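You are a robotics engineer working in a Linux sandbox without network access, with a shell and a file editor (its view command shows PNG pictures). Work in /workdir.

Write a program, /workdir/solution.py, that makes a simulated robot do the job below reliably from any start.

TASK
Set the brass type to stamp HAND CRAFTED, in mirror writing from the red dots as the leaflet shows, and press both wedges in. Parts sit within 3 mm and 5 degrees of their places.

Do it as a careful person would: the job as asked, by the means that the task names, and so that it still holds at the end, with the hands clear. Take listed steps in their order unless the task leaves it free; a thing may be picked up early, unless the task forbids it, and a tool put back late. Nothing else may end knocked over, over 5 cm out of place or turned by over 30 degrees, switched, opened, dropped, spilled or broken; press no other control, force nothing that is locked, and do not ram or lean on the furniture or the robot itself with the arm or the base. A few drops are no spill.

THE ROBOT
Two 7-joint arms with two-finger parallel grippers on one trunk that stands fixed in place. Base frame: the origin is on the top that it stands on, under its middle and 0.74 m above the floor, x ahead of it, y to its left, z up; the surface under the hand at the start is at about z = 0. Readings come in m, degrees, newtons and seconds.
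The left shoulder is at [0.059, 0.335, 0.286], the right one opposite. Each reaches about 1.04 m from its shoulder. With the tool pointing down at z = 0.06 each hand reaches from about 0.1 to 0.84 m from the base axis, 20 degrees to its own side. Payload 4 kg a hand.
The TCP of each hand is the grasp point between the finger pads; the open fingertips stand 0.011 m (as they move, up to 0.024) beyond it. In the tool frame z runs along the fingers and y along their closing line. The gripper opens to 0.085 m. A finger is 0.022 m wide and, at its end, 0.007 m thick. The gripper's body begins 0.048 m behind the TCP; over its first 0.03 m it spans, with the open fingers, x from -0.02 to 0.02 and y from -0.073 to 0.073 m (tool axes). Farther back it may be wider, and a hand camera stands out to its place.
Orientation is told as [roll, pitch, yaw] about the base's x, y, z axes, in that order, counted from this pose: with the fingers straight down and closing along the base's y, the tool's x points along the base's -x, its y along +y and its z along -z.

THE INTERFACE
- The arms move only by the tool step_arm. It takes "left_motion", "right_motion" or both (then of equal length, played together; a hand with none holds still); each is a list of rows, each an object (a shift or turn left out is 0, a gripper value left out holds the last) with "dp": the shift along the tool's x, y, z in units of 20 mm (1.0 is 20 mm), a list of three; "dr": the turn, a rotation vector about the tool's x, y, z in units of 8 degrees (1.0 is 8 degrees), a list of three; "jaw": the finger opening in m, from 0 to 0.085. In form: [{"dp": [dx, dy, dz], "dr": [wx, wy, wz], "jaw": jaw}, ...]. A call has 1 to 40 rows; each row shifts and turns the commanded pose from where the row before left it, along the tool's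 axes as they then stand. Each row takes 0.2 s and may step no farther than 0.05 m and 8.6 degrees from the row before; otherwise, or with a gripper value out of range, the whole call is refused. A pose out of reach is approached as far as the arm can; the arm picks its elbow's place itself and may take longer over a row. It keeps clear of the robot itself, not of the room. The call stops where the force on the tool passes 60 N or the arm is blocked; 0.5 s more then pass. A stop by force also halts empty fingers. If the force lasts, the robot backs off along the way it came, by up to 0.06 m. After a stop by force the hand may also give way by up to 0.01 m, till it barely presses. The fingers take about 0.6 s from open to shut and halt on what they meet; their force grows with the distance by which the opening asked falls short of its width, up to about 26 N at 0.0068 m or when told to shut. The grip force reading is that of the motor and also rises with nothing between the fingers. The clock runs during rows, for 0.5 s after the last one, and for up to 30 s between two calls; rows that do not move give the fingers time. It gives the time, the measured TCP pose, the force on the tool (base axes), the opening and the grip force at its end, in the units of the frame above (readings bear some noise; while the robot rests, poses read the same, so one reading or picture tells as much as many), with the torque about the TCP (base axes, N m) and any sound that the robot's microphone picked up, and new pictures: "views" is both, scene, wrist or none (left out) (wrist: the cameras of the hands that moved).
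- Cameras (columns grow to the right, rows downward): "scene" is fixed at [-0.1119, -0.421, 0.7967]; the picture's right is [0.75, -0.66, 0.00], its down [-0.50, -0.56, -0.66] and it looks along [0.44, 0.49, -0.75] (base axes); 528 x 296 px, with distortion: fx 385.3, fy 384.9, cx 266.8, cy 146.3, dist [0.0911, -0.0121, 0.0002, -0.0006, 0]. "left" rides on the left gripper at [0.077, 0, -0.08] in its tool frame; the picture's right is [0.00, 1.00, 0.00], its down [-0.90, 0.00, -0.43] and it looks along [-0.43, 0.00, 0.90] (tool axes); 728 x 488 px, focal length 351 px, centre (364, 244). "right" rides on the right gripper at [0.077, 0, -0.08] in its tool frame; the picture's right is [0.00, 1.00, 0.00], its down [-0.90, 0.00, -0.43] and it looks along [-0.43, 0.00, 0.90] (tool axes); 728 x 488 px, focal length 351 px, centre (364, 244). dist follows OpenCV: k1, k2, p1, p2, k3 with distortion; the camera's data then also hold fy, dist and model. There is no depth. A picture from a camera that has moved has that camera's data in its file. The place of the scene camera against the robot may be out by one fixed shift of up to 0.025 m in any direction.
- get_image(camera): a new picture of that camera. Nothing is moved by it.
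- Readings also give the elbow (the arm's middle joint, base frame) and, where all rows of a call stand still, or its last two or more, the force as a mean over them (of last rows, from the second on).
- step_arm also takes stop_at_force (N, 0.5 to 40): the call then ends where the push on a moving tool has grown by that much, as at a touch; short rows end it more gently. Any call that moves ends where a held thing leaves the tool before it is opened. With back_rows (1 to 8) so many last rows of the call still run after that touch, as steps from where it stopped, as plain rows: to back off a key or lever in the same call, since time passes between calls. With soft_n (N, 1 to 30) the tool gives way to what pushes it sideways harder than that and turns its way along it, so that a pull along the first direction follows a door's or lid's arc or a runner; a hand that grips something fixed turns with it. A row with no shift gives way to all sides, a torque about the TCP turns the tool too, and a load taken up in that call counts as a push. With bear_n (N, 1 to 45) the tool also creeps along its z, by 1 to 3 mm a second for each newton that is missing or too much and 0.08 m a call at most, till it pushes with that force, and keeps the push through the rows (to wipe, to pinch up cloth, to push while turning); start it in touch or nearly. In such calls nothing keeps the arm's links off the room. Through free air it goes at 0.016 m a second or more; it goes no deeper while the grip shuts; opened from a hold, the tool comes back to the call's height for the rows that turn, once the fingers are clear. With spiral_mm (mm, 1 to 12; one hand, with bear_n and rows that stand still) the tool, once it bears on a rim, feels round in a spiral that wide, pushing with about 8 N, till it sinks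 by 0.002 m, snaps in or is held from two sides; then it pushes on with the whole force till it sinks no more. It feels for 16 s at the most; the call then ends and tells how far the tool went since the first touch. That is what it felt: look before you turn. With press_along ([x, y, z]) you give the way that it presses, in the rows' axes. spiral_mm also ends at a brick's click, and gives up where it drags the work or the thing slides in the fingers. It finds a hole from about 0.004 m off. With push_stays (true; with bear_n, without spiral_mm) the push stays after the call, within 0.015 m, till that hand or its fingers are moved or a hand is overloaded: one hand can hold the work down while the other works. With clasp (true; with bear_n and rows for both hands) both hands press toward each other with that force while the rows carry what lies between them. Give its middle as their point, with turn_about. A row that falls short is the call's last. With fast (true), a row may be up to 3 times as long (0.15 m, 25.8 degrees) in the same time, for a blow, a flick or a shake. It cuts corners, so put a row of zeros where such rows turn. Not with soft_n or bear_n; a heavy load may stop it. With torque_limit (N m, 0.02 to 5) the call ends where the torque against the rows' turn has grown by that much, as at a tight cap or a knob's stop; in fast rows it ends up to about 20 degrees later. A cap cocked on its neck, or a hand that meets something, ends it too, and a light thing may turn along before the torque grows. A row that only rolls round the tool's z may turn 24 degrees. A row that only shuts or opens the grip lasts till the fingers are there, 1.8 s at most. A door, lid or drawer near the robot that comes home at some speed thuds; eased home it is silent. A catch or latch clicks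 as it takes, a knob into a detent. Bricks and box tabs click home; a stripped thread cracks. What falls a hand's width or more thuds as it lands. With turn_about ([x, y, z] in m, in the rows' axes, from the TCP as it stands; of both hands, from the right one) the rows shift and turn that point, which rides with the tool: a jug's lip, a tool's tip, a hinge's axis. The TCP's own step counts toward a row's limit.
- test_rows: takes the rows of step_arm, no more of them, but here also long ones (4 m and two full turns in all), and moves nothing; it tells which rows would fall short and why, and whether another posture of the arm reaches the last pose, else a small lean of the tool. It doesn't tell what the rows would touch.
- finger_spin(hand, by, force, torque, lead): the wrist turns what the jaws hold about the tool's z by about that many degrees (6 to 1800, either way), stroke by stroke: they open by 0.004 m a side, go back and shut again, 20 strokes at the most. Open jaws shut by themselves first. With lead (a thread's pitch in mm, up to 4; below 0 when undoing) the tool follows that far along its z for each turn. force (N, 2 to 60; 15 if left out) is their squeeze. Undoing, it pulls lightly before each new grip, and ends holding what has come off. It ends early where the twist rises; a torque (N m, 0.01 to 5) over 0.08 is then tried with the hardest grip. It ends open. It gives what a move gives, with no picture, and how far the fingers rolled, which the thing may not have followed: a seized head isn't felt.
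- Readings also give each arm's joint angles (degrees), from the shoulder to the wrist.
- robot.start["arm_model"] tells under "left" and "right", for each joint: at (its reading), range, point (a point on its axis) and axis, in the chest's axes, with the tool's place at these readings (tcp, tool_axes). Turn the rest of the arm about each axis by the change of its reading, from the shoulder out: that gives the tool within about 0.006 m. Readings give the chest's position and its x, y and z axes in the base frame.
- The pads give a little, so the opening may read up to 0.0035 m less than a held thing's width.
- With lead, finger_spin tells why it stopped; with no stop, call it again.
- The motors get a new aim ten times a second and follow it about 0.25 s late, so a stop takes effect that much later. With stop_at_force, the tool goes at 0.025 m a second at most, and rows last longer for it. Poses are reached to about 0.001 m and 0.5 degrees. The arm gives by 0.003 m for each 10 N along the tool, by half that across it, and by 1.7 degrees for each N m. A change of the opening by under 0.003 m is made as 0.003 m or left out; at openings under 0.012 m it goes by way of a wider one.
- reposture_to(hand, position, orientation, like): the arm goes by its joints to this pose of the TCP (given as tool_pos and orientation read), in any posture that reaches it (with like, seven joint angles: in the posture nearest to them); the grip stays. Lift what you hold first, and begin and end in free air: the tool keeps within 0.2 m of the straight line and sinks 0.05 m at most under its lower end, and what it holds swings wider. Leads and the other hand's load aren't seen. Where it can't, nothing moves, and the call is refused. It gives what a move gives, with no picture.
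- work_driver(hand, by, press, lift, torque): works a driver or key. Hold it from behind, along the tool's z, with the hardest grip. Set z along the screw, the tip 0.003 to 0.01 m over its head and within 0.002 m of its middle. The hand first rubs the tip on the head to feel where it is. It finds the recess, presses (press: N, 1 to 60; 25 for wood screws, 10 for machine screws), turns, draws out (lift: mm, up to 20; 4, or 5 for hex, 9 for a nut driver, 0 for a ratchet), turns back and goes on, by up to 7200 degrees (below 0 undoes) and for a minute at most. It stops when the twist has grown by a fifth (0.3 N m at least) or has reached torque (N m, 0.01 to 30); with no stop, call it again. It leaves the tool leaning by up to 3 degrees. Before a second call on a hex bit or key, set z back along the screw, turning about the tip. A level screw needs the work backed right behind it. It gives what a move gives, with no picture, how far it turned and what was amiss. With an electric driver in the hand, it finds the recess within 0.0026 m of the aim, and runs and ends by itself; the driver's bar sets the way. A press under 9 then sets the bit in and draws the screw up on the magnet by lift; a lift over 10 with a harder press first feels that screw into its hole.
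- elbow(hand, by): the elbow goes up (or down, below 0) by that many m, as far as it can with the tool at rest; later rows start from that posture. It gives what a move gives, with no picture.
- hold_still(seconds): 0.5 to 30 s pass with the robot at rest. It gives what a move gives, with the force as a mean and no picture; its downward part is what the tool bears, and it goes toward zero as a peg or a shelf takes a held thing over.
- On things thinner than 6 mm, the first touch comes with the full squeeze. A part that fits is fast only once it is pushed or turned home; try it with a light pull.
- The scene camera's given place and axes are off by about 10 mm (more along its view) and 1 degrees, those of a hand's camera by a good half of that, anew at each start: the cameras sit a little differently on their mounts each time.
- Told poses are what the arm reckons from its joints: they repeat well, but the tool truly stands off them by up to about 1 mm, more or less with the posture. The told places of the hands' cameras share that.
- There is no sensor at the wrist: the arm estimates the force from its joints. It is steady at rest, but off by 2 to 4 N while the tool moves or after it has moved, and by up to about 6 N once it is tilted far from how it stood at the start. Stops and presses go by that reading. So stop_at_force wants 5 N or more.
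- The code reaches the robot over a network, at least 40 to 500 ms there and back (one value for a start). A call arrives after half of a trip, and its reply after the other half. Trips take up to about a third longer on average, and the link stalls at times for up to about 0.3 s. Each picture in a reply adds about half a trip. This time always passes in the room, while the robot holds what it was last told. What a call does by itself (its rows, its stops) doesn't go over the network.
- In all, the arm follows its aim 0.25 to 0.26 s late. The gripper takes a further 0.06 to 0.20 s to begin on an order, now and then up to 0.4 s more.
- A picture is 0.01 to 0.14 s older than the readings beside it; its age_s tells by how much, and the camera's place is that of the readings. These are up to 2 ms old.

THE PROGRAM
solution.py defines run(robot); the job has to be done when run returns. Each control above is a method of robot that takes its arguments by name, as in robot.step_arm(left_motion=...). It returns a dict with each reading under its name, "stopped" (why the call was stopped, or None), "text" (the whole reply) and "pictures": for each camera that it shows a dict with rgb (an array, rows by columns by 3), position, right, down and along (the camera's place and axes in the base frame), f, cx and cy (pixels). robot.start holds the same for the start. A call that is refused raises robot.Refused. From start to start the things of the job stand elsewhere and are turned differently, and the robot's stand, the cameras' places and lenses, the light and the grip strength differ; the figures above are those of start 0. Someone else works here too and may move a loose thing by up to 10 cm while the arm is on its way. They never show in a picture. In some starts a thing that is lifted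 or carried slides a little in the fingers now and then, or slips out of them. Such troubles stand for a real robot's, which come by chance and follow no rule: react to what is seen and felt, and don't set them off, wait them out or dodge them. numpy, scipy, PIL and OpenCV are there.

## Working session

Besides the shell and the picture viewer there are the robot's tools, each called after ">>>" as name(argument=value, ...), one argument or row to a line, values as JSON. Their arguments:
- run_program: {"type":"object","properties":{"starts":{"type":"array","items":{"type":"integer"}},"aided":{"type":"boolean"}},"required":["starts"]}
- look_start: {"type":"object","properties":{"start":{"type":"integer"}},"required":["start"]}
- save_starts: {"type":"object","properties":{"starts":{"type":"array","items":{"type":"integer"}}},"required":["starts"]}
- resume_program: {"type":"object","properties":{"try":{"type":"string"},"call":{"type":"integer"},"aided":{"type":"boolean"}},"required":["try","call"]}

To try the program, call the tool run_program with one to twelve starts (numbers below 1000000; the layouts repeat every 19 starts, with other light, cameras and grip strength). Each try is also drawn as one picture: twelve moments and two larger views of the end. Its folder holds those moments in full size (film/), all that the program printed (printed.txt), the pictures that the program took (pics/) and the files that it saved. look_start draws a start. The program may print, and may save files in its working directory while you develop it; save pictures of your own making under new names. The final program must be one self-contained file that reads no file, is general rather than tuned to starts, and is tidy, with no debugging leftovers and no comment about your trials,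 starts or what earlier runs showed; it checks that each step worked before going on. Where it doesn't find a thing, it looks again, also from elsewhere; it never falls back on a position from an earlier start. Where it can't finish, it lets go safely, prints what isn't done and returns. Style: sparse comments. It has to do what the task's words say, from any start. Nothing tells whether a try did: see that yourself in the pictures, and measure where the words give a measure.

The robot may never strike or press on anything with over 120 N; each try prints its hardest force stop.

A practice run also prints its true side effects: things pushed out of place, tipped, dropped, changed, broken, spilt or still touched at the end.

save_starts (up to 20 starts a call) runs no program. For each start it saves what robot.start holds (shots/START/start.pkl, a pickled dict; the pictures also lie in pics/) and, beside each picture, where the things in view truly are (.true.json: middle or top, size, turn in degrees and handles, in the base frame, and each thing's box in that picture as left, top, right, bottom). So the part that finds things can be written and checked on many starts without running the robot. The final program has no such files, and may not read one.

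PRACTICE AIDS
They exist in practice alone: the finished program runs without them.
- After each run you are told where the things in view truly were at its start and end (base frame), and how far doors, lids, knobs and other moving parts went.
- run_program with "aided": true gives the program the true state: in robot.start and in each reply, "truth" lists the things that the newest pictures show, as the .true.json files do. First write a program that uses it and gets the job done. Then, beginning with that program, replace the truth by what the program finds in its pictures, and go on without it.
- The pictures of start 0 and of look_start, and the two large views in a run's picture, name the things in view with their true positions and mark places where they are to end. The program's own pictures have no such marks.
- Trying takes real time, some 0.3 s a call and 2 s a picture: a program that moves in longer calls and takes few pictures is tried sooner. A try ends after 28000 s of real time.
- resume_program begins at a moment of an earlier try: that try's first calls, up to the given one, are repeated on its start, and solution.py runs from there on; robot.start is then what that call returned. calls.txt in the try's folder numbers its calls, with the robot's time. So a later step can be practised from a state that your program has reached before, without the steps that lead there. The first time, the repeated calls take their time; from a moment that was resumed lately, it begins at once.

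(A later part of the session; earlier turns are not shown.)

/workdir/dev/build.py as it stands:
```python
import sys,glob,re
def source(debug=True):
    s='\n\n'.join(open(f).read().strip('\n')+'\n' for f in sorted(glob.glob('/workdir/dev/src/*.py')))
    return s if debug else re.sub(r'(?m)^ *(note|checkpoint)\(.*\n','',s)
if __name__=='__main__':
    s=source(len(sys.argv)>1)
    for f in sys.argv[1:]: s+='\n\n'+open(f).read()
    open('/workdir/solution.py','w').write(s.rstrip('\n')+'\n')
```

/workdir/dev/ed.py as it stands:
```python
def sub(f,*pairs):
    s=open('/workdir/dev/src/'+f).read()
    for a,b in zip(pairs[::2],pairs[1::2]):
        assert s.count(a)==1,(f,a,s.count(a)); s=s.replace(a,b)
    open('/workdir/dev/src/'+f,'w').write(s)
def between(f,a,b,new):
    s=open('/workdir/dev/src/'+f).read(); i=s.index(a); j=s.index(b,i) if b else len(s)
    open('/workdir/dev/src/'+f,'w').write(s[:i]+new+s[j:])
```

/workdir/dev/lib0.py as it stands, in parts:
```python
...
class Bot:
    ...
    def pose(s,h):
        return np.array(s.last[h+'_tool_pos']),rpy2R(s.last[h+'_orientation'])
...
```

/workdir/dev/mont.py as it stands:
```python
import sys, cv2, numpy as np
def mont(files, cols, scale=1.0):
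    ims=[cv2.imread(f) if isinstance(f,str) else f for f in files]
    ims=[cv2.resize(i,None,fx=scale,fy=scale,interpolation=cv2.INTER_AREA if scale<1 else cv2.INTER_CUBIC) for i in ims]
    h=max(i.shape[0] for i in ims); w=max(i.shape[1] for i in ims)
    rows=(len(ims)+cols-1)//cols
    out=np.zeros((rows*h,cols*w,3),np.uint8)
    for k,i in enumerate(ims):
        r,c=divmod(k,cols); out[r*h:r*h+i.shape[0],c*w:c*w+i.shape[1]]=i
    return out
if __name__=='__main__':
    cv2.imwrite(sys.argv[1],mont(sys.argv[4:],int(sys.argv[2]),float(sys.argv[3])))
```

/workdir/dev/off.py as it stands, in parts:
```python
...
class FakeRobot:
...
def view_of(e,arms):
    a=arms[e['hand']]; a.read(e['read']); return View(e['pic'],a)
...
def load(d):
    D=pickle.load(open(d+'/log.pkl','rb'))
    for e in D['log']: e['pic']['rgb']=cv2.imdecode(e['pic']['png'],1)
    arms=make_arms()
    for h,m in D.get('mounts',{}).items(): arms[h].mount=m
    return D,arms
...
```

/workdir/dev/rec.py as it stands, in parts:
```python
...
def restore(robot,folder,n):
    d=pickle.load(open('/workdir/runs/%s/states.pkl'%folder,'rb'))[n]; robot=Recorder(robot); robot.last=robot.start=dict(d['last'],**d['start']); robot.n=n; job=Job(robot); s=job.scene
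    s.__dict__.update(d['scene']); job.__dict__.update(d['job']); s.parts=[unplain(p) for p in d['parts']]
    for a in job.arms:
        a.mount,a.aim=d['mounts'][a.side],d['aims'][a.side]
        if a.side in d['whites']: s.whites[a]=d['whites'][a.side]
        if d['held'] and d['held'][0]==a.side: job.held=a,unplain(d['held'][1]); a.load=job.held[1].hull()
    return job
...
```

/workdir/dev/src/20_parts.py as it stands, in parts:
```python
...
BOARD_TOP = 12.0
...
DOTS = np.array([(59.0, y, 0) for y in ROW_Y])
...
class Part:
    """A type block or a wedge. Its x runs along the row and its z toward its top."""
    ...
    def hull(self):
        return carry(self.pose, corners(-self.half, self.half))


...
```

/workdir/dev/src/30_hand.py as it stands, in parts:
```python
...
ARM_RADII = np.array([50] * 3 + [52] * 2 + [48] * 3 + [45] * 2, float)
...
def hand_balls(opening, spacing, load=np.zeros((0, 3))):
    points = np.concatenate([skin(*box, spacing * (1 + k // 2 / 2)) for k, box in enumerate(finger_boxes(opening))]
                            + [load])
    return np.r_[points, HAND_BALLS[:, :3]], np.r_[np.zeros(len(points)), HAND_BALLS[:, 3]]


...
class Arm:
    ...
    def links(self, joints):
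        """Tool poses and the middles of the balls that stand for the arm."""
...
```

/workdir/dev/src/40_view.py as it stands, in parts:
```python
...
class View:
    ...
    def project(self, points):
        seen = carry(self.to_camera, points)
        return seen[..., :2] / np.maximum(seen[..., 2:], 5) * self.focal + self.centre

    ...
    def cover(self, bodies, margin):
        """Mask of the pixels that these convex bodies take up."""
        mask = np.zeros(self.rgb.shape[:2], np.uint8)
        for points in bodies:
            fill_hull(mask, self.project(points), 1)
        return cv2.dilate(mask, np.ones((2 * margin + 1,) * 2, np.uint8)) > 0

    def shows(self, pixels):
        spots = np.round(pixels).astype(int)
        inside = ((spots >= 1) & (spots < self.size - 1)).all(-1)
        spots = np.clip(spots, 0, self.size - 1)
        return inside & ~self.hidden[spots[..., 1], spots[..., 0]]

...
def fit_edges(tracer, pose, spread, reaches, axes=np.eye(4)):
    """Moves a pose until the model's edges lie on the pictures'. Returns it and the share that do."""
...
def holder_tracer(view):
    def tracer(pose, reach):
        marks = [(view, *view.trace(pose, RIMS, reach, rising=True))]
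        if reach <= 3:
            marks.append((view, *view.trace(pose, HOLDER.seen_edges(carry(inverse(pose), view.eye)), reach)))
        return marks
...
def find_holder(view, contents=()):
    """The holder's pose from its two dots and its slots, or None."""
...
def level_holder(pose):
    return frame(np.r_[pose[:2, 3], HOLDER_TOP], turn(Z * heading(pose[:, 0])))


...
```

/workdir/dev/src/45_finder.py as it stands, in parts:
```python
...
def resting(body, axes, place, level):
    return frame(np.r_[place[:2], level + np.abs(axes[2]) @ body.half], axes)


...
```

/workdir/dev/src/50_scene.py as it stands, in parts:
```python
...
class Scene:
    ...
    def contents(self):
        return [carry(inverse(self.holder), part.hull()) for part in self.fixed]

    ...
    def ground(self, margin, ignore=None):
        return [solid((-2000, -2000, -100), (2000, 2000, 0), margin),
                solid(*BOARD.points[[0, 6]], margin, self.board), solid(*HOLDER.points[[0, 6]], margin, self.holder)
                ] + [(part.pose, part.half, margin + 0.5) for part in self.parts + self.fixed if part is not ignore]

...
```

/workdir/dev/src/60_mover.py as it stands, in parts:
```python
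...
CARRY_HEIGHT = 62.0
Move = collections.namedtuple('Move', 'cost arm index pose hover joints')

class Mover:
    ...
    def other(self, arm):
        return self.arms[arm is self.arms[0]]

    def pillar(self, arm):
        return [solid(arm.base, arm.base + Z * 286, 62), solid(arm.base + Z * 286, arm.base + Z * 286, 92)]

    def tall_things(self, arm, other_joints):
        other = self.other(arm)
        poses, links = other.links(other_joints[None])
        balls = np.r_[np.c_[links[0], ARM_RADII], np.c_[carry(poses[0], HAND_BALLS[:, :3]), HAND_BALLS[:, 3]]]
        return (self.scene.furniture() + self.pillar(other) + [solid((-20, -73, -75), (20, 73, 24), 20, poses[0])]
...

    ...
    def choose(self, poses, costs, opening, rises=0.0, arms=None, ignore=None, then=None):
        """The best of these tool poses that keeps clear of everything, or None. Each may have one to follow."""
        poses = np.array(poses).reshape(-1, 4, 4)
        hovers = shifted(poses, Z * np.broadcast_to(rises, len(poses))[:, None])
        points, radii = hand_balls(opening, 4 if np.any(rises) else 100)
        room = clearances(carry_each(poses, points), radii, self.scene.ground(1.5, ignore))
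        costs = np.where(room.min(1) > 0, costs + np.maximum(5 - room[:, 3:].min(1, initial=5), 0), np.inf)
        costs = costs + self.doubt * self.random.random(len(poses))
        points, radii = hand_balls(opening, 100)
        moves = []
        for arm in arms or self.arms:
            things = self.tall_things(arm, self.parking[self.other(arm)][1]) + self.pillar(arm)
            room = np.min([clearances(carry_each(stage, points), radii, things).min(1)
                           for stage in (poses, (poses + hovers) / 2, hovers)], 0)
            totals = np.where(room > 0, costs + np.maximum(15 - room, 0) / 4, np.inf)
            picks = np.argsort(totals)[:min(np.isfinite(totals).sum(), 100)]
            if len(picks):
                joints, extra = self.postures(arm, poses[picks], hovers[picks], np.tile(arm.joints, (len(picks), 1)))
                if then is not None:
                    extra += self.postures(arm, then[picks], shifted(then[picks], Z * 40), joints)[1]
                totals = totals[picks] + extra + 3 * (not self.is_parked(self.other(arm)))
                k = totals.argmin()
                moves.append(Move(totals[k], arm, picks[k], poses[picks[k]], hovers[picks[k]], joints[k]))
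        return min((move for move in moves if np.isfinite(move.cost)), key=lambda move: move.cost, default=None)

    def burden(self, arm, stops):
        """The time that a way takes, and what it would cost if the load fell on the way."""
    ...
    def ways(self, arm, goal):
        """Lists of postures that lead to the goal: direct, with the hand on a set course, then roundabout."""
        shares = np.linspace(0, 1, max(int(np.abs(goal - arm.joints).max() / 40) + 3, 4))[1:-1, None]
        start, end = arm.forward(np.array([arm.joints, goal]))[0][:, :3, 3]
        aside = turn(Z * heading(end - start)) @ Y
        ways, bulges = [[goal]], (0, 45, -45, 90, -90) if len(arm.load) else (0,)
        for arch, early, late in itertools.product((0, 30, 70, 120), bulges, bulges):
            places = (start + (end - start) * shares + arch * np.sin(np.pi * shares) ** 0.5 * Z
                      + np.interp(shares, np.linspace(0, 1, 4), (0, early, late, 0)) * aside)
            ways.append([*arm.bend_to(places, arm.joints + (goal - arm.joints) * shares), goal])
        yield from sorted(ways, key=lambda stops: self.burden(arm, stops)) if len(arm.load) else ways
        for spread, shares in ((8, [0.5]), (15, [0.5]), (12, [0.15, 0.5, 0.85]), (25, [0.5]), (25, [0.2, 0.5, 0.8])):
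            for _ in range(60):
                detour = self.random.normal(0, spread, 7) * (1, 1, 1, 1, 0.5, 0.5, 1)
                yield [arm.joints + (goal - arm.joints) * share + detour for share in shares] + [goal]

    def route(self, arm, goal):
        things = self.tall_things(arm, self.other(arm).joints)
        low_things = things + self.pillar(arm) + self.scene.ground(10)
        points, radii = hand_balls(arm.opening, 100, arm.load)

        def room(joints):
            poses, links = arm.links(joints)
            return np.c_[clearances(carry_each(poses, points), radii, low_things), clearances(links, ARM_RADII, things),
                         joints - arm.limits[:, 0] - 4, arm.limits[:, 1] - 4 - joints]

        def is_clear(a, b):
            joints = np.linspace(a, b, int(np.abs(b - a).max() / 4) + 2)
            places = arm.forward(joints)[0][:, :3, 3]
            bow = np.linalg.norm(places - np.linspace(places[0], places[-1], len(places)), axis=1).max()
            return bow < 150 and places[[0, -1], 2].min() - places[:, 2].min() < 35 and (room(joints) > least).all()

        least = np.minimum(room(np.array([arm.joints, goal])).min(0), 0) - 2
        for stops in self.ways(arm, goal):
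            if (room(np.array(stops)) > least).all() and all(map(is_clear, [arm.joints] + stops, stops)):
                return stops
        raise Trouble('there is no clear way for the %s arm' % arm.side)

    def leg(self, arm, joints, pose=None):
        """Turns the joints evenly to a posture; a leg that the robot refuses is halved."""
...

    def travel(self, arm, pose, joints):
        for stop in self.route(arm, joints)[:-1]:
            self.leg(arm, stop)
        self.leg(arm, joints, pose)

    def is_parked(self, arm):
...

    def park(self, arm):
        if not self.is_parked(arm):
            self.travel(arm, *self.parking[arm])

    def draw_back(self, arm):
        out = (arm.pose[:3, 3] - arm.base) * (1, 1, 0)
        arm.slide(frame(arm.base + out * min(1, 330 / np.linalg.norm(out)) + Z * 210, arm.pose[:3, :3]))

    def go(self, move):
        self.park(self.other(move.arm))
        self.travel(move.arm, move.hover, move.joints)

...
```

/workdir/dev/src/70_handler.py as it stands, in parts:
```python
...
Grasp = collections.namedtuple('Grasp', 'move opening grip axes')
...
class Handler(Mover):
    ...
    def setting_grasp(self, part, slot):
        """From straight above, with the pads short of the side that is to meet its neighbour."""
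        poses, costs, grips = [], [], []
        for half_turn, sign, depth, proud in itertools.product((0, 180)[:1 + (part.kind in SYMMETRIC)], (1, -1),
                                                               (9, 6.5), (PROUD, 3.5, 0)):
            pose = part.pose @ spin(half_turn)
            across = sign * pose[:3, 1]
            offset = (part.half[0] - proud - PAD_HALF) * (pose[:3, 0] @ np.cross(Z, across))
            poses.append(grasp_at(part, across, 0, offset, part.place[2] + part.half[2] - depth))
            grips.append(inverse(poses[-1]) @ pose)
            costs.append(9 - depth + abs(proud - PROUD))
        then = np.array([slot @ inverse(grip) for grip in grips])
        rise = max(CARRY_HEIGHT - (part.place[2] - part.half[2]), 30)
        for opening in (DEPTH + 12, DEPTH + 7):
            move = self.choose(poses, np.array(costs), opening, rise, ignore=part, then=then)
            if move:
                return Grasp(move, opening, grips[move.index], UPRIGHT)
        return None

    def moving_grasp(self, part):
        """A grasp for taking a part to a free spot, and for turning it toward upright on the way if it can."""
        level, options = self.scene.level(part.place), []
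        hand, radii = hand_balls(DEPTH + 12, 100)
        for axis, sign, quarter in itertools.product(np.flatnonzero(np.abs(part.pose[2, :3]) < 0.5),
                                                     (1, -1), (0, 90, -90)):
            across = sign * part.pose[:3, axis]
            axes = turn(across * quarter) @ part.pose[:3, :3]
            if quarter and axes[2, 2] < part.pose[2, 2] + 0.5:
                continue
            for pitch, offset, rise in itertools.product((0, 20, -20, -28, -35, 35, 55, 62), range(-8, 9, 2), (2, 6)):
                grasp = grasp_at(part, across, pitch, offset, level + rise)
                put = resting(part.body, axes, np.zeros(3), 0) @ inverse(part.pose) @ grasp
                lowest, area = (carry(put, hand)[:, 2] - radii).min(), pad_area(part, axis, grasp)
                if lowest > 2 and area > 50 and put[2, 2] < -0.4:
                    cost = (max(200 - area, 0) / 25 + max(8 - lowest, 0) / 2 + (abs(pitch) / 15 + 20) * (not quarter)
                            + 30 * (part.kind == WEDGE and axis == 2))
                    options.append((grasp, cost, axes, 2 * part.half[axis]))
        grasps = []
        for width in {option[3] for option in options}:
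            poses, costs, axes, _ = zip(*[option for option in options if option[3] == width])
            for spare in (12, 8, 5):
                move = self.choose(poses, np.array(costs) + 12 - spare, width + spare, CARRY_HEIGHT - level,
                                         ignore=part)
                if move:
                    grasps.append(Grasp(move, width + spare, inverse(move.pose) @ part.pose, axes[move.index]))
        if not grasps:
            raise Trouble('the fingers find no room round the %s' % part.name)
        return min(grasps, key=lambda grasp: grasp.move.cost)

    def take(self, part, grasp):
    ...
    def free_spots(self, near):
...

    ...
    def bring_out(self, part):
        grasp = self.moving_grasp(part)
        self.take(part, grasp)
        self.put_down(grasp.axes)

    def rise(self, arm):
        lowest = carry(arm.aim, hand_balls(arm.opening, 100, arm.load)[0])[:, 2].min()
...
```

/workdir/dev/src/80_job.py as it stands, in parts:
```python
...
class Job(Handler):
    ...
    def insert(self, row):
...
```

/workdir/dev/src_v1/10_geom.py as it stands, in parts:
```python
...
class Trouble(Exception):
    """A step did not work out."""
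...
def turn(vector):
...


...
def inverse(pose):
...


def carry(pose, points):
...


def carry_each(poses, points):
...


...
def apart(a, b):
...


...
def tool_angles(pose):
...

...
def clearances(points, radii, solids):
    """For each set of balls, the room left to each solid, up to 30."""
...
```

```bash
cd /workdir && cat dev/src/10_geom.py dev/src/20_parts.py dev/src/45_finder.py
```

```text
"""Sets HAND CRAFTED in the type holder and locks both rows with their wedges.

Lengths are in mm and angles in degrees; poses are 4 x 4 matrices in the base frame.
"""
import collections
import functools
import itertools

import cv2
import numpy as np
from scipy.spatial.transform import Rotation

X, Y, Z = np.eye(3)


class Trouble(Exception):
    """A step did not work out."""


# ---------------------------------------------------------------- geometry

def turn(vector):
    return cv2.Rodrigues(np.radians(np.asarray(vector, float)))[0]


def turn_of(matrix):
    return np.degrees(Rotation.from_matrix(matrix[:3, :3]).as_rotvec())


def spin(angle):
    return frame(axes=turn(Z * angle))


def frame(place=(0, 0, 0), axes=np.eye(3)):
    pose = np.eye(4)
    pose[:3, :3], pose[:3, 3] = axes, place
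    return pose


def inverse(pose):
    return frame(-pose[:3, :3].T @ pose[:3, 3], pose[:3, :3].T)


def carry(pose, points):
    return np.asarray(points, float) @ pose[:3, :3].T + pose[:3, 3]


def carry_each(poses, points):
    return points @ poses[:, :3, :3].swapaxes(1, 2) + poses[:, None, :3, 3]


def shifted(poses, by):
    poses = poses.copy()
    poses[..., :3, 3] += by
    return poses


def nudged(pose, step):
    """The pose shifted by step[:3] and turned about its own origin by step[3:], in the outer axes."""
    return frame(pose[:3, 3] + step[:3], turn(step[3:]) @ pose[:3, :3])


def apart(a, b):
    return np.linalg.norm(a[:3, 3] - b[:3, 3]), np.linalg.norm(turn_of(inverse(a) @ b))


def wrap(angle):
    return (angle + 180) % 360 - 180


def heading(vector):
    return np.degrees(np.arctan2(vector[1], vector[0]))


DOWN = np.diag([-1.0, 1.0, -1.0])


def tool_pose(place, yaw, pitch=0.0, roll=0.0):
    """Positive pitch raises the camera's side of the hand."""
    return frame(place, turn(Z * yaw) @ turn(Y * pitch) @ turn(X * roll) @ DOWN)


def tool_angles(pose):
    return Rotation.from_matrix(pose[:3, :3] @ DOWN).as_euler('xyz', degrees=True)[::-1]


def corners(low, high):
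    return np.array(list(itertools.product(*zip(low, high))), float)


def outline(x0, x1, y0, y1, z):
    ring = np.array([(x0, y0, z), (x1, y0, z), (x1, y1, z), (x0, y1, z)], float)
    return np.stack([ring, np.roll(ring, -1, 0)], 1)


def skin(low, high, spacing):
    """Points spread over the surface of a box."""
    lines = [np.linspace(a, b, int(np.ceil(abs(b - a) / spacing)) + 1) for a, b in zip(low, high)]
    grid = np.stack(np.meshgrid(*lines, indexing='ij'), -1)
    outer = np.ones(grid.shape[:3], bool)
    outer[1:-1, 1:-1, 1:-1] = False
    return grid[outer]


def lattice(half_x, half_y, spacing):
    x, y = (np.arange(-int(half / spacing), int(half / spacing) + 1) * spacing for half in (half_x, half_y))
    return np.stack([*np.meshgrid(x, y), np.zeros((len(y), len(x)))], -1)


def standard(values):
    values = values - values.mean(-1, keepdims=True)
    return values / (np.linalg.norm(values, axis=-1, keepdims=True) + 1e-6)


def box_distance(points, pose, half):
    over = np.abs((points - pose[:3, 3]) @ pose[:3, :3]) - half
    return np.linalg.norm(np.maximum(over, 0), axis=-1) + np.minimum(over.max(-1), 0)


def solid(low, high, margin, axes=np.eye(4)):
    """A box to keep clear of: its pose, its half sizes and the room to leave round it."""
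    return axes @ frame(np.add(low, high) / 2), np.abs(np.subtract(high, low)) / 2, margin


def clearances(points, radii, solids):
    """For each set of balls, the room left to each solid, up to 30."""
    room = np.full((len(points), len(solids)), 30.0)
    middles = points.mean(0)
    sway = np.linalg.norm(points - middles, axis=2).max(0) + radii
    for k, (pose, half, margin) in enumerate(solids):
        near = box_distance(middles, pose, half) - sway - margin < 30
        if near.any():
            room[:, k] = np.minimum((box_distance(points[:, near], pose, half) - radii[near]).min(1) - margin, 30)
    return room


def adjust(misses, spread, noise=0.4, rounds=4, start=None, probe=1e-3):
    """Robust least squares about zero; spread is how far each unknown is expected to be off."""
    spread = np.asarray(spread, float)
    x, free = np.zeros(len(spread)) if start is None else start.copy(), np.flatnonzero(spread)
    for _ in range(rounds):
        miss = misses(x)
        slopes = np.stack([(misses(x + probe * np.eye(len(x))[i]) - miss) / probe for i in free], 1)
        scale = max(noise, 1.5 * np.median(np.abs(miss)))
        weighted = slopes.T / (scale ** 2 + miss ** 2)
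        prior = spread[free] ** -2.0
        x[free] -= np.linalg.solve(weighted @ slopes + np.diag(prior), weighted @ miss + prior * x[free])
    return x

# ---------------------------------------------------------------- the parts

class Prism:
    """A convex profile in the x-z plane, drawn out along y."""

    def __init__(self, profile, depth):
        ring, n = np.array(profile, float), len(profile)
        self.points = np.array([(x, y, z) for y in (-depth / 2, depth / 2) for x, z in ring])
        run = np.roll(ring, -1, 0) - ring
        self.normals = np.array([(dz, 0, -dx) / np.hypot(dx, dz) for dx, dz in run] + [-Y, Y])
        self.anchors = self.points[list(range(n)) + [0, n]]
        links = [(i, n + i, (i - 1) % n, i) for i in range(n)]
        links += [(k * n + i, k * n + (i + 1) % n, i, n + k) for k in (0, 1) for i in range(n)]
        self.edges, self.sides = self.points[np.array(links)[:, :2]], np.array(links)[:, 2:]
        self.half = np.abs(self.points).max(0)

    def facing(self, eye):
        return ((eye - self.anchors) * self.normals).sum(1) > 0

    def seen_edges(self, eye):
        return self.edges[self.facing(eye)[self.sides].any(1)]


def slab(width, depth, bottom, top):
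    return Prism([(-width / 2, bottom), (width / 2, bottom), (width / 2, top), (-width / 2, top)], depth)


# The frames of board and holder lie in their tops, with x toward the red dots.
BOARD_TOP = 12.0
BOARD = slab(767.0, 285.0, -BOARD_TOP, 0)
BOARD_RIM = outline(*np.outer(BOARD.half[:2], (-1, 1)).ravel(), 0)
BOARD_RIM = np.concatenate([np.stack([ends[:-1], ends[1:]], 1) for ends in np.linspace(*BOARD_RIM.swapaxes(0, 1), 9, axis=1)])
HOLDER_TOP = BOARD_TOP + 20.0
HOLDER = slab(129.0, 89.8, BOARD_TOP - HOLDER_TOP, 0)
SLOT_LENGTH, SLOT_WIDTH, SLOT_DEPTH = 105.5, 16.7, 9.0
ROW_Y = (22.15, -22.15)
DOTS = np.array([(59.0, y, 0) for y in ROW_Y])
RIMS = np.concatenate([outline(-SLOT_LENGTH / 2, SLOT_LENGTH / 2, y - SLOT_WIDTH / 2, y + SLOT_WIDTH / 2, 0)
                       for y in ROW_Y])

# The type faces as seen from above, in tenths of a mm; * is the diamond.
ROWS = ('*HAND*', 'CRAFTED')
GLYPHS = {
    '*': ['0 51 -51 0 0 -51 51 0'],
    'A': ['-15 60 -58 -60 -32 -60 -22 -30 22 -30 32 -60 58 -60 15 60', '0 36 16 -9 -16 -9'],
    'B': ['53 60 -13 60 -39 50 -47 28 -33 4 -53 -18 -48 -45 -19 -60 53 -60',
          '27 -9 27 -39 -17 -39 -27 -24 -12 -9', '27 39 27 12 -10 12 -21 25 -10 39'],
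    'C': ['-24 57 -46 42 -54 26 -31 19 -15 38 13 37 28 17 28 -17 14 -38 -17 -37 -33 -17 -55 -27 -32 -54 0 -60 '
          '40 -45 55 -4 51 28 40 45 20 58'],
    'D': ['53 60 0 60 -35 48 -53 10 -44 -37 -11 -60 53 -60', '27 39 27 -39 -6 -38 -25 -19 -27 14 -10 37'],
    'E': ['49 60 -45 60 -45 39 22 39 22 11 -40 11 -40 -9 22 -9 22 -39 -49 -39 -49 -60 49 -60'],
    'F': ['44 60 -44 60 -44 39 17 39 17 5 -42 5 -42 -16 17 -16 17 -60 44 -60'],
    'H': ['52 60 25 60 25 12 -25 12 -25 60 -52 60 -52 -60 -25 -60 -25 -10 25 -10 25 -60 52 -60'],
    'N': ['-51 60 -51 -60 -20 -60 27 22 27 -60 51 -60 51 60 20 60 -27 -22 -27 60'],
    'O': ['0 60 -42 45 -59 0 -42 -45 0 -60 42 -45 59 0 42 45', '0 39 24 28 32 0 24 -28 0 -39 -24 -28 -32 0 -24 28'],
    'P': ['50 60 -16 60 -38 51 -50 24 -42 -3 -18 -18 23 -18 23 -60 50 -60', '23 39 23 4 -13 4 -23 22 -11 39'],
    'R': ['55 60 -14 60 -41 49 -50 22 -42 0 -25 -12 -56 -60 -27 -60 0 -15 28 -15 28 -60 55 -60',
          '28 39 28 7 -15 7 -24 23 -12 39'],
    'T': ['-52 60 -52 39 -13 39 -13 -60 13 -60 13 39 52 39 52 60'],
}
WIDTHS = {'*': 19.3, 'A': 14.3, 'B': 13.2, 'C': 13.7, 'D': 13.3, 'E': 12.4, 'F': 11.8, 'H': 12.9, 'N': 12.9,
          'O': 14.4, 'P': 12.5, 'R': 13.7, 'T': 12.9}
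DEPTH, HEIGHT, GLYPH_Z, RELIEF = 16.0, 22.0, 11.8, 2.1
WEDGE, BRASS = 'wedge', 'brass'
SYMMETRIC = ('*', 'H', 'N', 'O', WEDGE)
BODIES = {letter: slab(width, DEPTH, -HEIGHT / 2, GLYPH_Z - RELIEF) for letter, width in WIDTHS.items()}
BODIES[WEDGE] = Prism([(-3.5, -10.5), (3.5, -10.5), (6, -3.5), (6, 10.5), (-6, 10.5), (-6, -3.5)], DEPTH)
UPRIGHT, ON_SIDE, ON_FRONT, INVERTED = np.eye(3), turn(Y * 90), turn(X * 90), turn(X * 180)


def name_of(kind):
    return {WEDGE: 'wedge', BRASS: 'block', '*': 'diamond'}.get(kind, 'letter ' + kind)


class Part:
    """A type block or a wedge. Its x runs along the row and its z toward its top."""

    def __init__(self, kind, body, pose, fit=0.0, detail=0.0):
        self.kind, self.body, self.pose = kind, body, pose
        self.fit, self.detail = fit, detail

    @property
    def name(self):
        return name_of(self.kind)

    @property
    def half(self):
        return self.body.half

    @property
    def place(self):
        return self.pose[:3, 3]

    @property
    def upright(self):
        return self.pose[2, 2] > 0.9

    def worth(self):
        return self.detail + 5 * (self.kind in GLYPHS)

    def hull(self):
        return carry(self.pose, corners(-self.half, self.half))


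@functools.lru_cache(None)
def glyph_image(letter):
    image = np.zeros((201, 201), np.uint8)
    cv2.fillPoly(image, [np.array(ring.split(), np.int32).reshape(-1, 2) + 100 for ring in GLYPHS[letter]], 1)
    return cv2.GaussianBlur(image.astype(np.float32), (0, 0), 6)


def glyph_at(letter, points):
    spots = np.round(points[..., :2] * 10).astype(int) + 100
    return glyph_image(letter)[spots[..., 1], spots[..., 0]]


def stencil(letter, yaw):
    points = DISC @ turn(Z * yaw)
    on_face = (np.abs(points[:, :2]) < (WIDTHS[letter] / 2 - 0.7, DEPTH / 2 - 1)).all(1)
    values = np.zeros(len(DISC))
    values[on_face] = standard(glyph_at(letter, points[on_face]))
    return values, on_face


DISC = lattice(9, 9, 1).reshape(-1, 3)
DISC = DISC[np.linalg.norm(DISC, axis=1) < 9.5]
POSED = [(letter, yaw) for letter in GLYPHS for yaw in range(0, 180 if letter in SYMMETRIC else 360, 10)]
STENCILS, FACES = np.array([stencil(*posed) for posed in POSED], np.float32).transpose(1, 2, 0)
# ---------------------------------------------------------------- finding parts

def match_glyph(view, letter, pose, spread=(2, 2, 0, 0, 0, 30), axes=np.eye(4)):
    """Moves a block until its glyph lies on the picture's. Returns the pose and how alike they are."""
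    face = lattice(WIDTHS[letter] / 2, DEPTH / 2, 0.5).reshape(-1, 3) + Z * GLYPH_Z
    rays = face - carry(inverse(pose), view.eye)
    behind = face - rays * RELIEF / np.minimum(rays[:, 2:], -1)
    face = face[(np.abs(behind[:, :2]) < BODIES[letter].half[:2] - 0.7).all(1) | (glyph_at(letter, face) > 0.7)]
    shown = view.shows(view.project(carry(pose, face)))
    if shown.mean() < 0.85:
        return pose, 0.0
    face, start = face[shown], inverse(axes) @ pose
    wanted = standard(glyph_at(letter, face))

    def misses(x):
        seen = view.sample(view.grey, view.project(carry(axes @ nudged(start, x), face)))
        return 10 * (standard(seen) - wanted)

    step = adjust(misses, spread, noise=1.0, rounds=6, probe=0.25)
    return axes @ nudged(start, step), 1 - np.sum(misses(step) ** 2) / 200


def body_tracer(views, body):
    def tracer(pose, reach):
        return [(view, *view.trace(pose, body.seen_edges(carry(inverse(pose), view.eye)), reach, 4))
                for view in views]
    return tracer


def square_up(view, part):
    """Diamond and O look alike from several sides, so their blocks' outlines have to tell."""
    turns = (0, 90) if part.kind == '*' else range(0, 180, 20)
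    fits = [fit_edges(body_tracer([view], part.body), part.pose @ frame(axes=turn(Z * angle)),
                      (0.4, 0.4, 0, 0, 0, 6), (3, 2)) for angle in turns]
    part.pose = max(fits, key=lambda fit: fit[1])[0]


def read_glyphs(view, pixels, level):
    """The upright blocks whose faces lie among these pixels."""
    spots = view.on_level(pixels, level + HEIGHT / 2 + GLYPH_Z)
    low, high = spots.min(0), spots.max(0)
    grid = lattice(*((high - low)[:2] / 2 + 11), 1) + (low + high) / 2
    patch = view.sample(view.grey, view.project(grid))
    region = np.zeros(patch.shape, np.uint8)
    fill_hull(region, (spots - grid[0, 0])[:, :2], 1)
    cells = np.argwhere(cv2.erode(region, np.ones((3, 3), np.uint8)))[:, ::-1]
    around = cells[:, None] + DISC[:, :2].astype(int)
    seen = patch[around[..., 1], around[..., 0]]
    alike = seen @ STENCILS / np.sqrt(np.maximum(seen ** 2 @ FACES - (seen @ FACES) ** 2 / FACES.sum(0), 1e4))
    found = []
    while len(cells) and alike.max() > 0.6:
        near = np.linalg.norm(cells - cells[alike.max(1).argmax()], axis=1)
        local = np.where(near[:, None] < 3.5, alike, 0)
        best, tried, fits = local.max(0), [], []
        for k in np.argsort(-best):
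            if len(tried) == 5 or best[k] < best.max() - 0.15:
                break
            (letter, yaw), cell = POSED[k], cells[local[:, k].argmax()]
            if not any(letter == other and abs(wrap(yaw - angle)) < 35 for other, angle in tried):
                tried.append(POSED[k])
                pose = frame(grid[cell[1], cell[0]] - Z * GLYPH_Z, turn(Z * yaw))
                fits.append((letter, *match_glyph(view, letter, pose)))
        letter, pose, fit = max(fits, key=lambda trial: trial[2])
        if fit > 0.91:
            found.append(Part(letter, BODIES[letter], pose, fit, view.scale(pose[:3, 3])))
            if letter in '*O':
                square_up(view, found[-1])
        keep = near > (10 if fit > 0.91 else 4)
        cells, alike = cells[keep], alike[keep]
    return found


COMPASS = np.stack([np.cos(np.arange(32) * np.pi / 16), np.sin(np.arange(32) * np.pi / 16)], 1)
SHAPES = {WEDGE: [(BODIES[WEDGE], rest) for rest in (ON_SIDE, ON_FRONT, UPRIGHT, INVERTED)],
          BRASS: [(BODIES[letter], rest) for letter in 'EC*' for rest in (ON_SIDE, ON_FRONT, INVERTED)]}


def resting(body, axes, place, level):
    return frame(np.r_[place[:2], level + np.abs(axes[2]) @ body.half], axes)


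def match_outline(view, pixels, others, level, kind):
    """The wedge or fallen block that best fills these pixels, and by how much it misses."""
    reach = pixels @ COMPASS.T
    beyond = pixels[reach.argmax(0)] + 3 * COMPASS
    whole = view.shows(beyond) & (view.sample(others, beyond) < 0.1)
    middle = view.on_level(pixels.mean(0), level + 8)
    if whole.mean() < 0.6:
        return Part(kind, BODIES['*'], resting(BODIES['*'], ON_FRONT, middle, level), 0, 0), np.inf
    ways, reach = COMPASS[whole], reach.max(0)[whole]
    solver, trials = np.linalg.pinv(ways), []
    for (body, rest), yaw in itertools.product(SHAPES[kind], range(0, 180, 10)):
        pose = resting(body, turn(Z * yaw) @ rest, middle, level)
        miss = reach - (view.project(carry(pose, body.points)) @ ways.T).max(0)
        shift = solver @ miss
        miss = (miss - ways @ shift) / view.scale(middle)
        place = view.on_level(view.project(pose[:3, 3]) + shift, pose[2, 3])
        trials.append((miss.std() + 0.4 * abs(miss.mean()), body, frame(place, pose[:3, :3])))
    miss, body, pose = min(trials, key=lambda trial: trial[0])
    return Part(kind, body, pose, 0, view.scale(middle) * whole.mean() * (miss < 1.3)), miss


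def side_faces(view, part):
    """The upright faces in view: their normals and their contrast, which only the type face has."""
    eye = carry(inverse(part.pose), view.eye)
    for axis, sign in itertools.product(np.flatnonzero(np.abs(part.pose[2, :3]) < 0.5), (-1, 1)):
        normal = np.eye(3)[axis] * sign
        if normal @ eye > 0.33 * np.linalg.norm(eye):
            spots = np.roll(lattice(*np.roll(part.half, -1 - axis)[:2] - 2.9, 1).reshape(-1, 3), axis + 1, 1)
            pixels = view.project(carry(part.pose, spots + normal * part.half))
            if view.shows(pixels).all():
                grey = view.sample(view.grey, pixels)
                plane = np.c_[spots, np.ones(len(spots))]
                even = plane @ np.linalg.lstsq(plane, grey, rcond=None)[0]
                yield part.pose[:3, :3] @ normal, np.abs(grey - even).mean() / grey.mean()


def study(views, part, level):
    """How a wedge or a fallen block lies, from its edges and faces in these pictures. Returns it and its rival."""
    flat = heading(part.pose[:3, np.abs(part.pose[2, :3]).argmin()])
    starts = [Part(part.kind, body, resting(body, turn(Z * (flat + 90 * quarter)) @ rest, part.place, level))
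              for (body, rest), quarter in itertools.product(SHAPES[part.kind], range(4))]
    poses, fits = np.zeros((len(views), len(starts), 4, 4)), np.zeros((len(views), len(starts)))
    for i, view in enumerate(views):
        for k, start in enumerate(starts):
            pose = frame(view.on_level(view.project(part.place), start.place[2]), start.pose[:3, :3])
            poses[i, k], fits[i, k] = fit_edges(body_tracer([view], start.body), pose, (2, 2, 0, 0, 0, 12), (6, 4, 2))
        k = fits[i].argmax()
        for normal, contrast in side_faces(view, Part(part.kind, starts[k].body, poses[i, k])):
            if part.kind == BRASS and not 0.08 < contrast < 0.13:
                fits[i] -= 0.5 * len(views) * ((poses[i, :, :3, 2] @ normal > 0.7) != (contrast > 0.1))
    trials = [Part(part.kind, start.body, frame(poses[:, k, :3, 3].mean(0), poses[fits[:, k].argmax(), k, :3, :3]),
                   fits[:, k].mean(), part.detail) for k, start in enumerate(starts)]
    trials.sort(key=lambda trial: -trial.fit)
    return trials[0], next(trial for trial in trials if trial.pose[:3, 2] @ trials[0].pose[:3, 2] < 0.7)


def blobs(mask):
    mask = cv2.morphologyEx(mask.astype(np.uint8), cv2.MORPH_OPEN, np.ones((3, 3), np.uint8))
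    count, labels = cv2.connectedComponents(mask)
    return [np.argwhere(labels == label)[:, ::-1] for label in range(1, count)]


def marked(view, pixels):
    mask = np.zeros(view.grey.shape, np.float32)
    mask[pixels[:, 1], pixels[:, 0]] = 1
    return mask
```

```bash
cd /workdir && cat > dev/t16.py <<'E'
import sys,os; sys.path.insert(0,'/workdir/dev')
from off import *
for n in (542,131):
    job=restore(FakeRobot(0),'016_start3',n); job.doubt=0
    arm,part=job.held
    print(arm.side,arm.joints,part.pose[:3,:3].round(1).tolist())
    cur=arm.pose[:3,:3]@part.pose[:3,:3]
    across=arm.pose[:3,1]
    axes=max((turn(across*q)@cur for q in (90,-90)),key=lambda a:a[2,2])
    options = [(resting(part.body, turn(Z * yaw) @ axes, spot, BOARD_TOP) @ inverse(part.pose), cost)
                   for spot, cost in job.free_spots(arm.pose[:3, 3]) for yaw in range(0, 360, 24)]
    poses, costs = zip(*options)
    m = job.choose(poses, np.array(costs), arm.opening + 8, CARRY_HEIGHT - BOARD_TOP, [arm])
    print(m.cost,m.joints,m.pose[:3,3],tool_angles(m.pose))
    things=job.tall_things(arm,job.other(arm).joints); low=things+job.pillar(arm)+job.scene.ground(10)
    pts,rad=hand_balls(arm.opening,100,arm.load)
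    for k,st in zip(range(2),job.ways(arm,m.joints)):
        print(np.array(st).round())
        for a,b in zip([arm.joints]+st,st):
            P,L=arm.links(np.linspace(a,b,10)); c=clearances(carry_each(P,pts),rad,low).min(0); d=clearances(L,ARM_RADII,things).min(0)
            print('   ',c.min().round(),c.argmin(),d.min().round(),d.argmin(),P[:,2,3].round(),len(things))
print(arm.limits)
E
python3 dev/t16.py
```

```text
left [ 59.4  30.5  -1.7 124.5  57.2  34.6  48.2] [[0.5, 0.0, 0.9], [0.0, -1.0, 0.0], [0.9, -0.0, -0.5]]
5.705402011079051 [ -5.64  51.58   0.   131.93  91.67 -61.84   3.78] [378.62  86.36  38.41] [92.53 62.    0.38]
[[ -6.  52.   0. 132.  92. -62.   4.]]
    -47.0 33 -23.0 3 [90. 61. 36. 17.  6.  3. 10. 26. 53. 88.] 31
[[ 45.  29.  -3. 125.  66.  10.  37.]
 [ 27.  29.  -3. 131.  75. -16.  26.]
 [  7.  36.  -1. 136.  85. -41.  15.]
 [ -6.  52.   0. 132.  92. -62.   4.]]
    29.0 34 30.0 0 [90. 88. 86. 85. 84. 84. 85. 86. 88. 90.] 31
    25.0 34 8.0 3 [90. 88. 86. 85. 85. 85. 85. 86. 87. 89.] 31
    22.0 34 -36.0 3 [89. 87. 84. 83. 82. 82. 82. 84. 86. 89.] 31
    29.0 34 -38.0 3 [89. 87. 86. 85. 84. 84. 85. 86. 87. 88.] 31
right [ 59.6  40.3  22.2 103.7 -50.5  58.6 -40.9] [[0.5, -0.0, 0.9], [-0.0, -1.0, -0.0], [0.9, 0.0, -0.5]]
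9.197976548127471 [  7.34  52.19   0.   134.07  74.84 -63.57   6.75] [377.52 -18.32  36.37] [-94.91  62.1   -0.19]
[[  7.  52.   0. 134.  75. -64.   7.]]
    -86.0 0 -5.0 3 [ 91.  39.  10.  -6. -14. -19. -18.  -5.  28.  86.] 31
[[ 58.  36.   9. 104. -29.  35. -31.]
 [ 54.  34.  -1. 113.  -2.   9. -22.]
 [ 42.  36.  -5. 125.  27. -18. -12.]
 [ 24.  42.  -4. 132.  53. -44.  -3.]
 [  7.  52.   0. 134.  75. -64.   7.]]
    1.0 52 30.0 0 [91. 87. 85. 83. 82. 82. 82. 84. 86. 90.] 31
    5.0 35 30.0 0 [90. 87. 84. 83. 82. 82. 83. 84. 86. 89.] 31
    27.0 34 3.0 3 [89. 87. 86. 86. 85. 85. 85. 86. 87. 88.] 31
    19.0 45 -25.0 3 [88. 86. 85. 84. 83. 83. 83. 84. 85. 87.] 31
    17.0 45 -24.0 3 [87. 85. 83. 82. 81. 81. 81. 82. 84. 86.] 31
[[-175.  175.]
 [-126.  126.]
 [-175.  175.]
 [   2.  145.]
 [-175.  175.]
 [-117.  117.]
 [-175.  175.]]
```

```bash
cd /workdir && cat > /tmp/e.py <<'E'
import sys; sys.path.insert(0,'/workdir/dev')
from ed import *
sub('60_mover.py',
"'cost arm index pose hover joints')","'cost arm index pose hover stops')",
"""                k = totals.argmin()
                moves.append(Move(totals[k], arm, picks[k], poses[picks[k]], hovers[picks[k]], joints[k]))
        return min((move for move in moves if np.isfinite(move.cost)), key=lambda move: move.cost, default=None)
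""","""                moves += [Move(total, arm, pick, poses[pick], hovers[pick], [goal])
                          for total, pick, goal in zip(totals, picks, joints) if np.isfinite(total)]
        return self.first_with_route(sorted(moves, key=lambda move: move.cost))

    def first_with_route(self, moves):
        unlike = []
        for move in moves:
            if len(unlike) < 10 and all(np.abs(move.stops[-1] - other.stops[-1]).max() > 15 for other in unlike):
                unlike.append(move)
        for ways, tries in ((self.ways, 10), (self.detours, 3)):
            for move in unlike[:tries]:
                stops = self.route(move.arm, ways(move.arm, move.stops[-1]), self.parking[self.other(move.arm)][1])
                if stops:
                    return move._replace(stops=stops)
        return None
""",
'"""Lists of postures that lead to the goal: direct, with the hand on a set course, then roundabout."""','"""Lists of postures that lead to the goal: direct, or with the hand on a set course."""',
"""        yield from sorted(ways, key=lambda stops: self.burden(arm, stops)) if len(arm.load) else ways
""","""        return sorted(ways, key=lambda stops: self.burden(arm, stops)) if len(arm.load) else ways

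    def detours(self, arm, goal):
""",
"""    def route(self, arm, goal):
        things = self.tall_things(arm, self.other(arm).joints)
""","""    def route(self, arm, ways, other_joints):
        \"\"\"The first of these ways that is clear, or None.\"\"\"
        things = self.tall_things(arm, other_joints)
""",
"""        least = np.minimum(room(np.array([arm.joints, goal])).min(0), 0) - 2
        for stops in self.ways(arm, goal):
""","""        least = None
        for stops in ways:
            if least is None:
                least = np.minimum(room(np.array([arm.joints, stops[-1]])).min(0), 0) - 2
""",
"""        raise Trouble('there is no clear way for the %s arm' % arm.side)
""","""        return None
""",
"""    def travel(self, arm, pose, joints):
        for stop in self.route(arm, joints)[:-1]:
            self.leg(arm, stop)
        self.leg(arm, joints, pose)
""","""    def travel(self, arm, stops, pose):
        for stop in stops[:-1]:
            self.leg(arm, stop)
        self.leg(arm, stops[-1], pose)
""",
"""        if not self.is_parked(arm):
            self.travel(arm, *self.parking[arm])
""","""        if not self.is_parked(arm):
            pose, goal = self.parking[arm]
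            stops = self.route(arm, itertools.chain(self.ways(arm, goal), self.detours(arm, goal)), self.other(arm).joints)
            if not stops:
                raise Trouble('there is no clear way for the %s arm' % arm.side)
            self.travel(arm, stops, pose)
""",
"self.travel(move.arm, move.hover, move.joints)","self.travel(move.arm, move.stops, move.hover)")
sub('70_handler.py',
"""        if not grasps:
            raise Trouble('the fingers find no room round the %s' % part.name)
        return min(grasps, key=lambda grasp: grasp.move.cost)
""","""        return min(grasps, key=lambda grasp: grasp.move.cost, default=None)

    def can_be_righted(self, part):
        grasp = part.upright or self.moving_grasp(part)
        return part.upright or grasp and grasp.axes[2, 2] > part.pose[2, 2] + 0.5
""",
"""                move = self.choose(poses, np.array(costs) + 12 - spare, width + spare, CARRY_HEIGHT - level,
                                         ignore=part)
                if move:
                    grasps.append(Grasp(move, width + spare, inverse(move.pose) @ part.pose, axes[move.index]))
""","""                move = self.choose(poses, np.array(costs) + 12 - spare, width + spare, CARRY_HEIGHT - level, ignore=part)
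                if move:
                    grasps.append(Grasp(move, width + spare, inverse(move.pose) @ part.pose, axes[move.index]))
                if move and move.cost < 16:
                    break
""",
"""        options = [(resting(part.body, turn(Z * yaw) @ axes, spot, BOARD_TOP) @ inverse(part.pose), cost)
                   for spot, cost in self.free_spots(arm.pose[:3, 3]) for yaw in range(0, 360, 24)]
        poses, costs = zip(*options)
        move = self.choose(poses, np.array(costs), arm.opening + 8, CARRY_HEIGHT - BOARD_TOP, [arm])
        if move is None:
            raise Trouble('there is no room to put the %s down' % part.name)
""","""        rests, costs = map(np.array, zip(*[(resting(part.body, turn(Z * yaw) @ axes, spot, BOARD_TOP), cost)
                                           for spot, cost in self.free_spots(arm.pose[:3, 3])
                                           for yaw in range(0, 360, 24)]))
        for _ in range(6):
            move = self.choose(rests @ inverse(part.pose), costs, arm.opening + 8, CARRY_HEIGHT - BOARD_TOP, [arm])
            if move is None:
                raise Trouble('there is no room to put the %s down' % part.name)
            if self.can_be_righted(Part(part.kind, part.body, rests[move.index])):
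                break
            costs += [15 * (max(apart(rest, rests[move.index])) < 60) for rest in rests]
""",
"""        grasp = self.moving_grasp(part)
        self.take(part, grasp)
""","""        grasp = self.moving_grasp(part)
        if grasp is None:
            raise Trouble('the fingers find no room round the %s' % part.name)
        self.take(part, grasp)
""")
sub('40_view.py',"        if reach <= 3:\n","        if reach <= 3 or marks[0][-1] < 20:\n")
E
python3 /tmp/e.py && cat > dev/t17.py <<'E'
import sys; sys.path.insert(0,'/workdir/dev')
from off import *
run_=sys.argv[1]
D,arms=load('runs/'+run_); S=pickle.load(open('runs/%s/states.pkl'%run_,'rb'))
H=D['holder']; job=restore(FakeRobot(0),run_,max(S)); sc=job.scene
for e in D['log']:
    if e['n']>int(sys.argv[2]): break
    n=max(k for k in S if k<e['n']); 
    if n==0: continue
    sc.filled=S[n]['scene']['filled']; H=sc.holder=S[n]['scene']['holder']
    v=view_of(e,arms)
    vis=v.shows(v.project(carry(H,DOTS))).all()
    f=find_holder(v,sc.contents()); v.hidden=v.fingers|v.cover([p.hull() for p in sc.fixed],4)
    p,share=fit_edges(holder_tracer(v),H,(2,2,0,0,0,1),(6,3,2))
    near=np.linalg.norm(v.tool[:2,3]-H[:2,3])<70 and v.tool[2,3]<110
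    if near or vis: print(e['n'],sc.filled,'z%d'%v.tool[2,3],'V' if vis else '-',None if f is None else (level_holder(f)[:2,3]-H[:2,3]).round(1), ('refit',(p[:2,3]-H[:2,3]).round(1),round(float(share),2)) if near else '')
E
python3 dev/t17.py 016_start3 910 | cut -c1-100 | paste - - | column -t -s$'\t' | cut -c1-190
```

```text
bash: column: command not found
```

```bash
cd /workdir && python3 dev/t17.py 016_start3 910 | cut -c1-100 | paste - - | cut -c1-190
```

```text
52 [0, 0] z99 V None ('refit', array([-0.5,  1.4]), 0.83)	60 [0, 0] z99 V None ('refit', array([-0.7,  1.6]), 0.81)
70 [1, 0] z99 V [ 0.4 -0.1] ('refit', array([ 0.3, -0. ]), 0.76)	78 [1, 0] z99 V [ 0.2 -0.2] ('refit', array([ 0.2, -0.1]), 0.85)
82 [2, 0] z96 V None 	91 [2, 0] z181 V [ 0.3 -1.2] 
94 [2, 0] z116 V [ 0.3 -1.4] 	101 [2, 0] z99 V [ 0.5 -1. ] ('refit', array([ 0.4, -0.9]), 0.79)
109 [2, 0] z99 V [ 0.3 -1. ] ('refit', array([ 0.3, -1.1]), 0.84)	121 [3, 0] z181 V None 
124 [3, 0] z80 - None ('refit', array([-0.2, -0.6]), 0.87)	126 [3, 0] z83 - None ('refit', array([-0.1, -0.6]), 0.87)
169 [3, 0] z180 V None 	268 [3, 0] z99 - None ('refit', array([-0.1, -0.1]), 0.82)
276 [3, 0] z99 - None ('refit', array([ 0. , -0.1]), 0.81)	279 [4, 0] z96 V [ 0.6 -0.1] 
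286 [4, 0] z99 V [-0.2  0. ] ('refit', array([-0.1, -0. ]), 0.81)	294 [4, 0] z99 V [-0.1  0.2] ('refit', array([-0.1,  0.2]), 0.85)
321 [5, 0] z99 V [-0.2  0.6] ('refit', array([-0.2,  0.7]), 0.82)	329 [5, 0] z99 V [-0.   0.6] ('refit', array([-0. ,  0.7]), 0.87)
332 [6, 0] z92 V [0.2 0.3] 	356 [6, 0] z98 - None ('refit', array([-0.3, -0.5]), 0.88)
362 [6, 0] z97 - None ('refit', array([-0.3, -0.5]), 0.88)	373 [7, 0] z84 - None ('refit', array([-0. , -0.2]), 0.82)
431 [7, 0] z99 V [0.4 0.7] ('refit', array([0.4, 0.8]), 0.76)	439 [7, 0] z99 V [0.6 0.8] ('refit', array([0.6, 0.9]), 0.81)
453 [7, 1] z99 V None ('refit', array([-0.6, -0.1]), 0.85)	461 [7, 1] z99 V None ('refit', array([-0.4, -0.3]), 0.81)
475 [7, 2] z99 V [0.1 0. ] ('refit', array([0.1, 0. ]), 0.72)	483 [7, 2] z99 V [ 0.3 -0.1] ('refit', array([ 0.3, -0.1]), 0.83)
493 [7, 3] z99 V [ 0.  -0.5] ('refit', array([ 0.1, -0.3]), 0.66)	501 [7, 3] z99 V [-0.   0.2] ('refit', array([-0.1,  0.2]), 0.72)
523 [7, 4] z92 V [2.3 0. ] 	537 [7, 4] z95 - None ('refit', array([-0.3, -0.1]), 0.86)
594 [7, 4] z87 V [-1.1 -0.2] 	608 [7, 4] z96 V None 
637 [7, 4] z99 V [-0.2 -0.4] ('refit', array([-0.1, -0.3]), 0.73)	646 [7, 4] z209 V None 
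648 [7, 4] z186 V None 	650 [7, 4] z209 V [-0. -0.] 
653 [7, 4] z118 V [-0.2  0.3] 	660 [7, 4] z99 V [-0.3 -0.5] ('refit', array([-0.1, -0.4]), 0.79)
669 [7, 4] z209 V None 	671 [7, 4] z187 V None 
673 [7, 4] z187 V [-0.4  2.5] 	675 [7, 4] z187 V [0.2 0.2] 
678 [7, 4] z96 V [-0.9  1.5] 	685 [7, 4] z99 V [ 0.1 -0.1] ('refit', array([ 0.1, -0. ]), 0.75)
694 [7, 4] z187 V None 	696 [7, 4] z187 V None 
698 [7, 4] z187 V [-0.6  2.2] 	700 [7, 4] z187 V [-0.4  0.3] 
710 [7, 4] z99 V [-0.3 -0.4] ('refit', array([-0.1, -0.3]), 0.73)	719 [7, 4] z187 V [-0.3  0.1] 
722 [7, 4] z95 V None 	731 [7, 4] z101 V [ 0.5 -1.1] ('refit', array([ 0.4, -0.6]), 0.67)
740 [7, 4] z187 V None 	742 [7, 4] z187 V None 
744 [7, 4] z187 V [0.  1.7] 	746 [7, 4] z209 V [ 0.7 -0.5] 
756 [7, 4] z98 V [ 0.2 -1. ] ('refit', array([ 0.4, -1. ]), 0.73)	765 [7, 4] z165 V [ 206.  -153.6] 
767 [7, 4] z187 V None 	769 [7, 4] z187 V [-0.1  2.3] 
771 [7, 4] z210 V [0.3 0.4] 	774 [7, 4] z96 V [-0.3 -0.3] 
781 [7, 4] z101 - None ('refit', array([-0. , -0.5]), 0.86)	789 [7, 4] z101 - None ('refit', array([ 0. , -0.6]), 0.88)
792 [7, 5] z95 V None 	803 [7, 5] z99 - None ('refit', array([-0.1,  0.1]), 0.8)
812 [7, 5] z99 - None ('refit', array([-0.1,  0.3]), 0.8)	825 [7, 6] z99 - None ('refit', array([-0. , -1.6]), 0.84)
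833 [7, 6] z99 - None ('refit', array([ 0.2, -1.7]), 0.87)	866 [7, 7] z98 - None ('refit', array([-0.4,  0.1]), 0.77)
872 [7, 7] z98 - None ('refit', array([-0.2, -0.2]), 0.76)	878 [7, 7] z187 V None 
880 [7, 7] z187 V None 	882 [7, 7] z187 V [-0.2  4.1] 
884 [7, 7] z187 V [0.2 1.9] 	886 [7, 7] z187 V None 
892 [7, 7] z187 V None 	894 [7, 7] z187 V None 
896 [7, 7] z187 V [-0.5  1. ] 	898 [7, 7] z187 V None 
900 [7, 7] z187 V None 	902 [7, 7] z187 V [-1.1  1.8] 
906 [7, 7] z187 V [-0.7  1.5] 	
```

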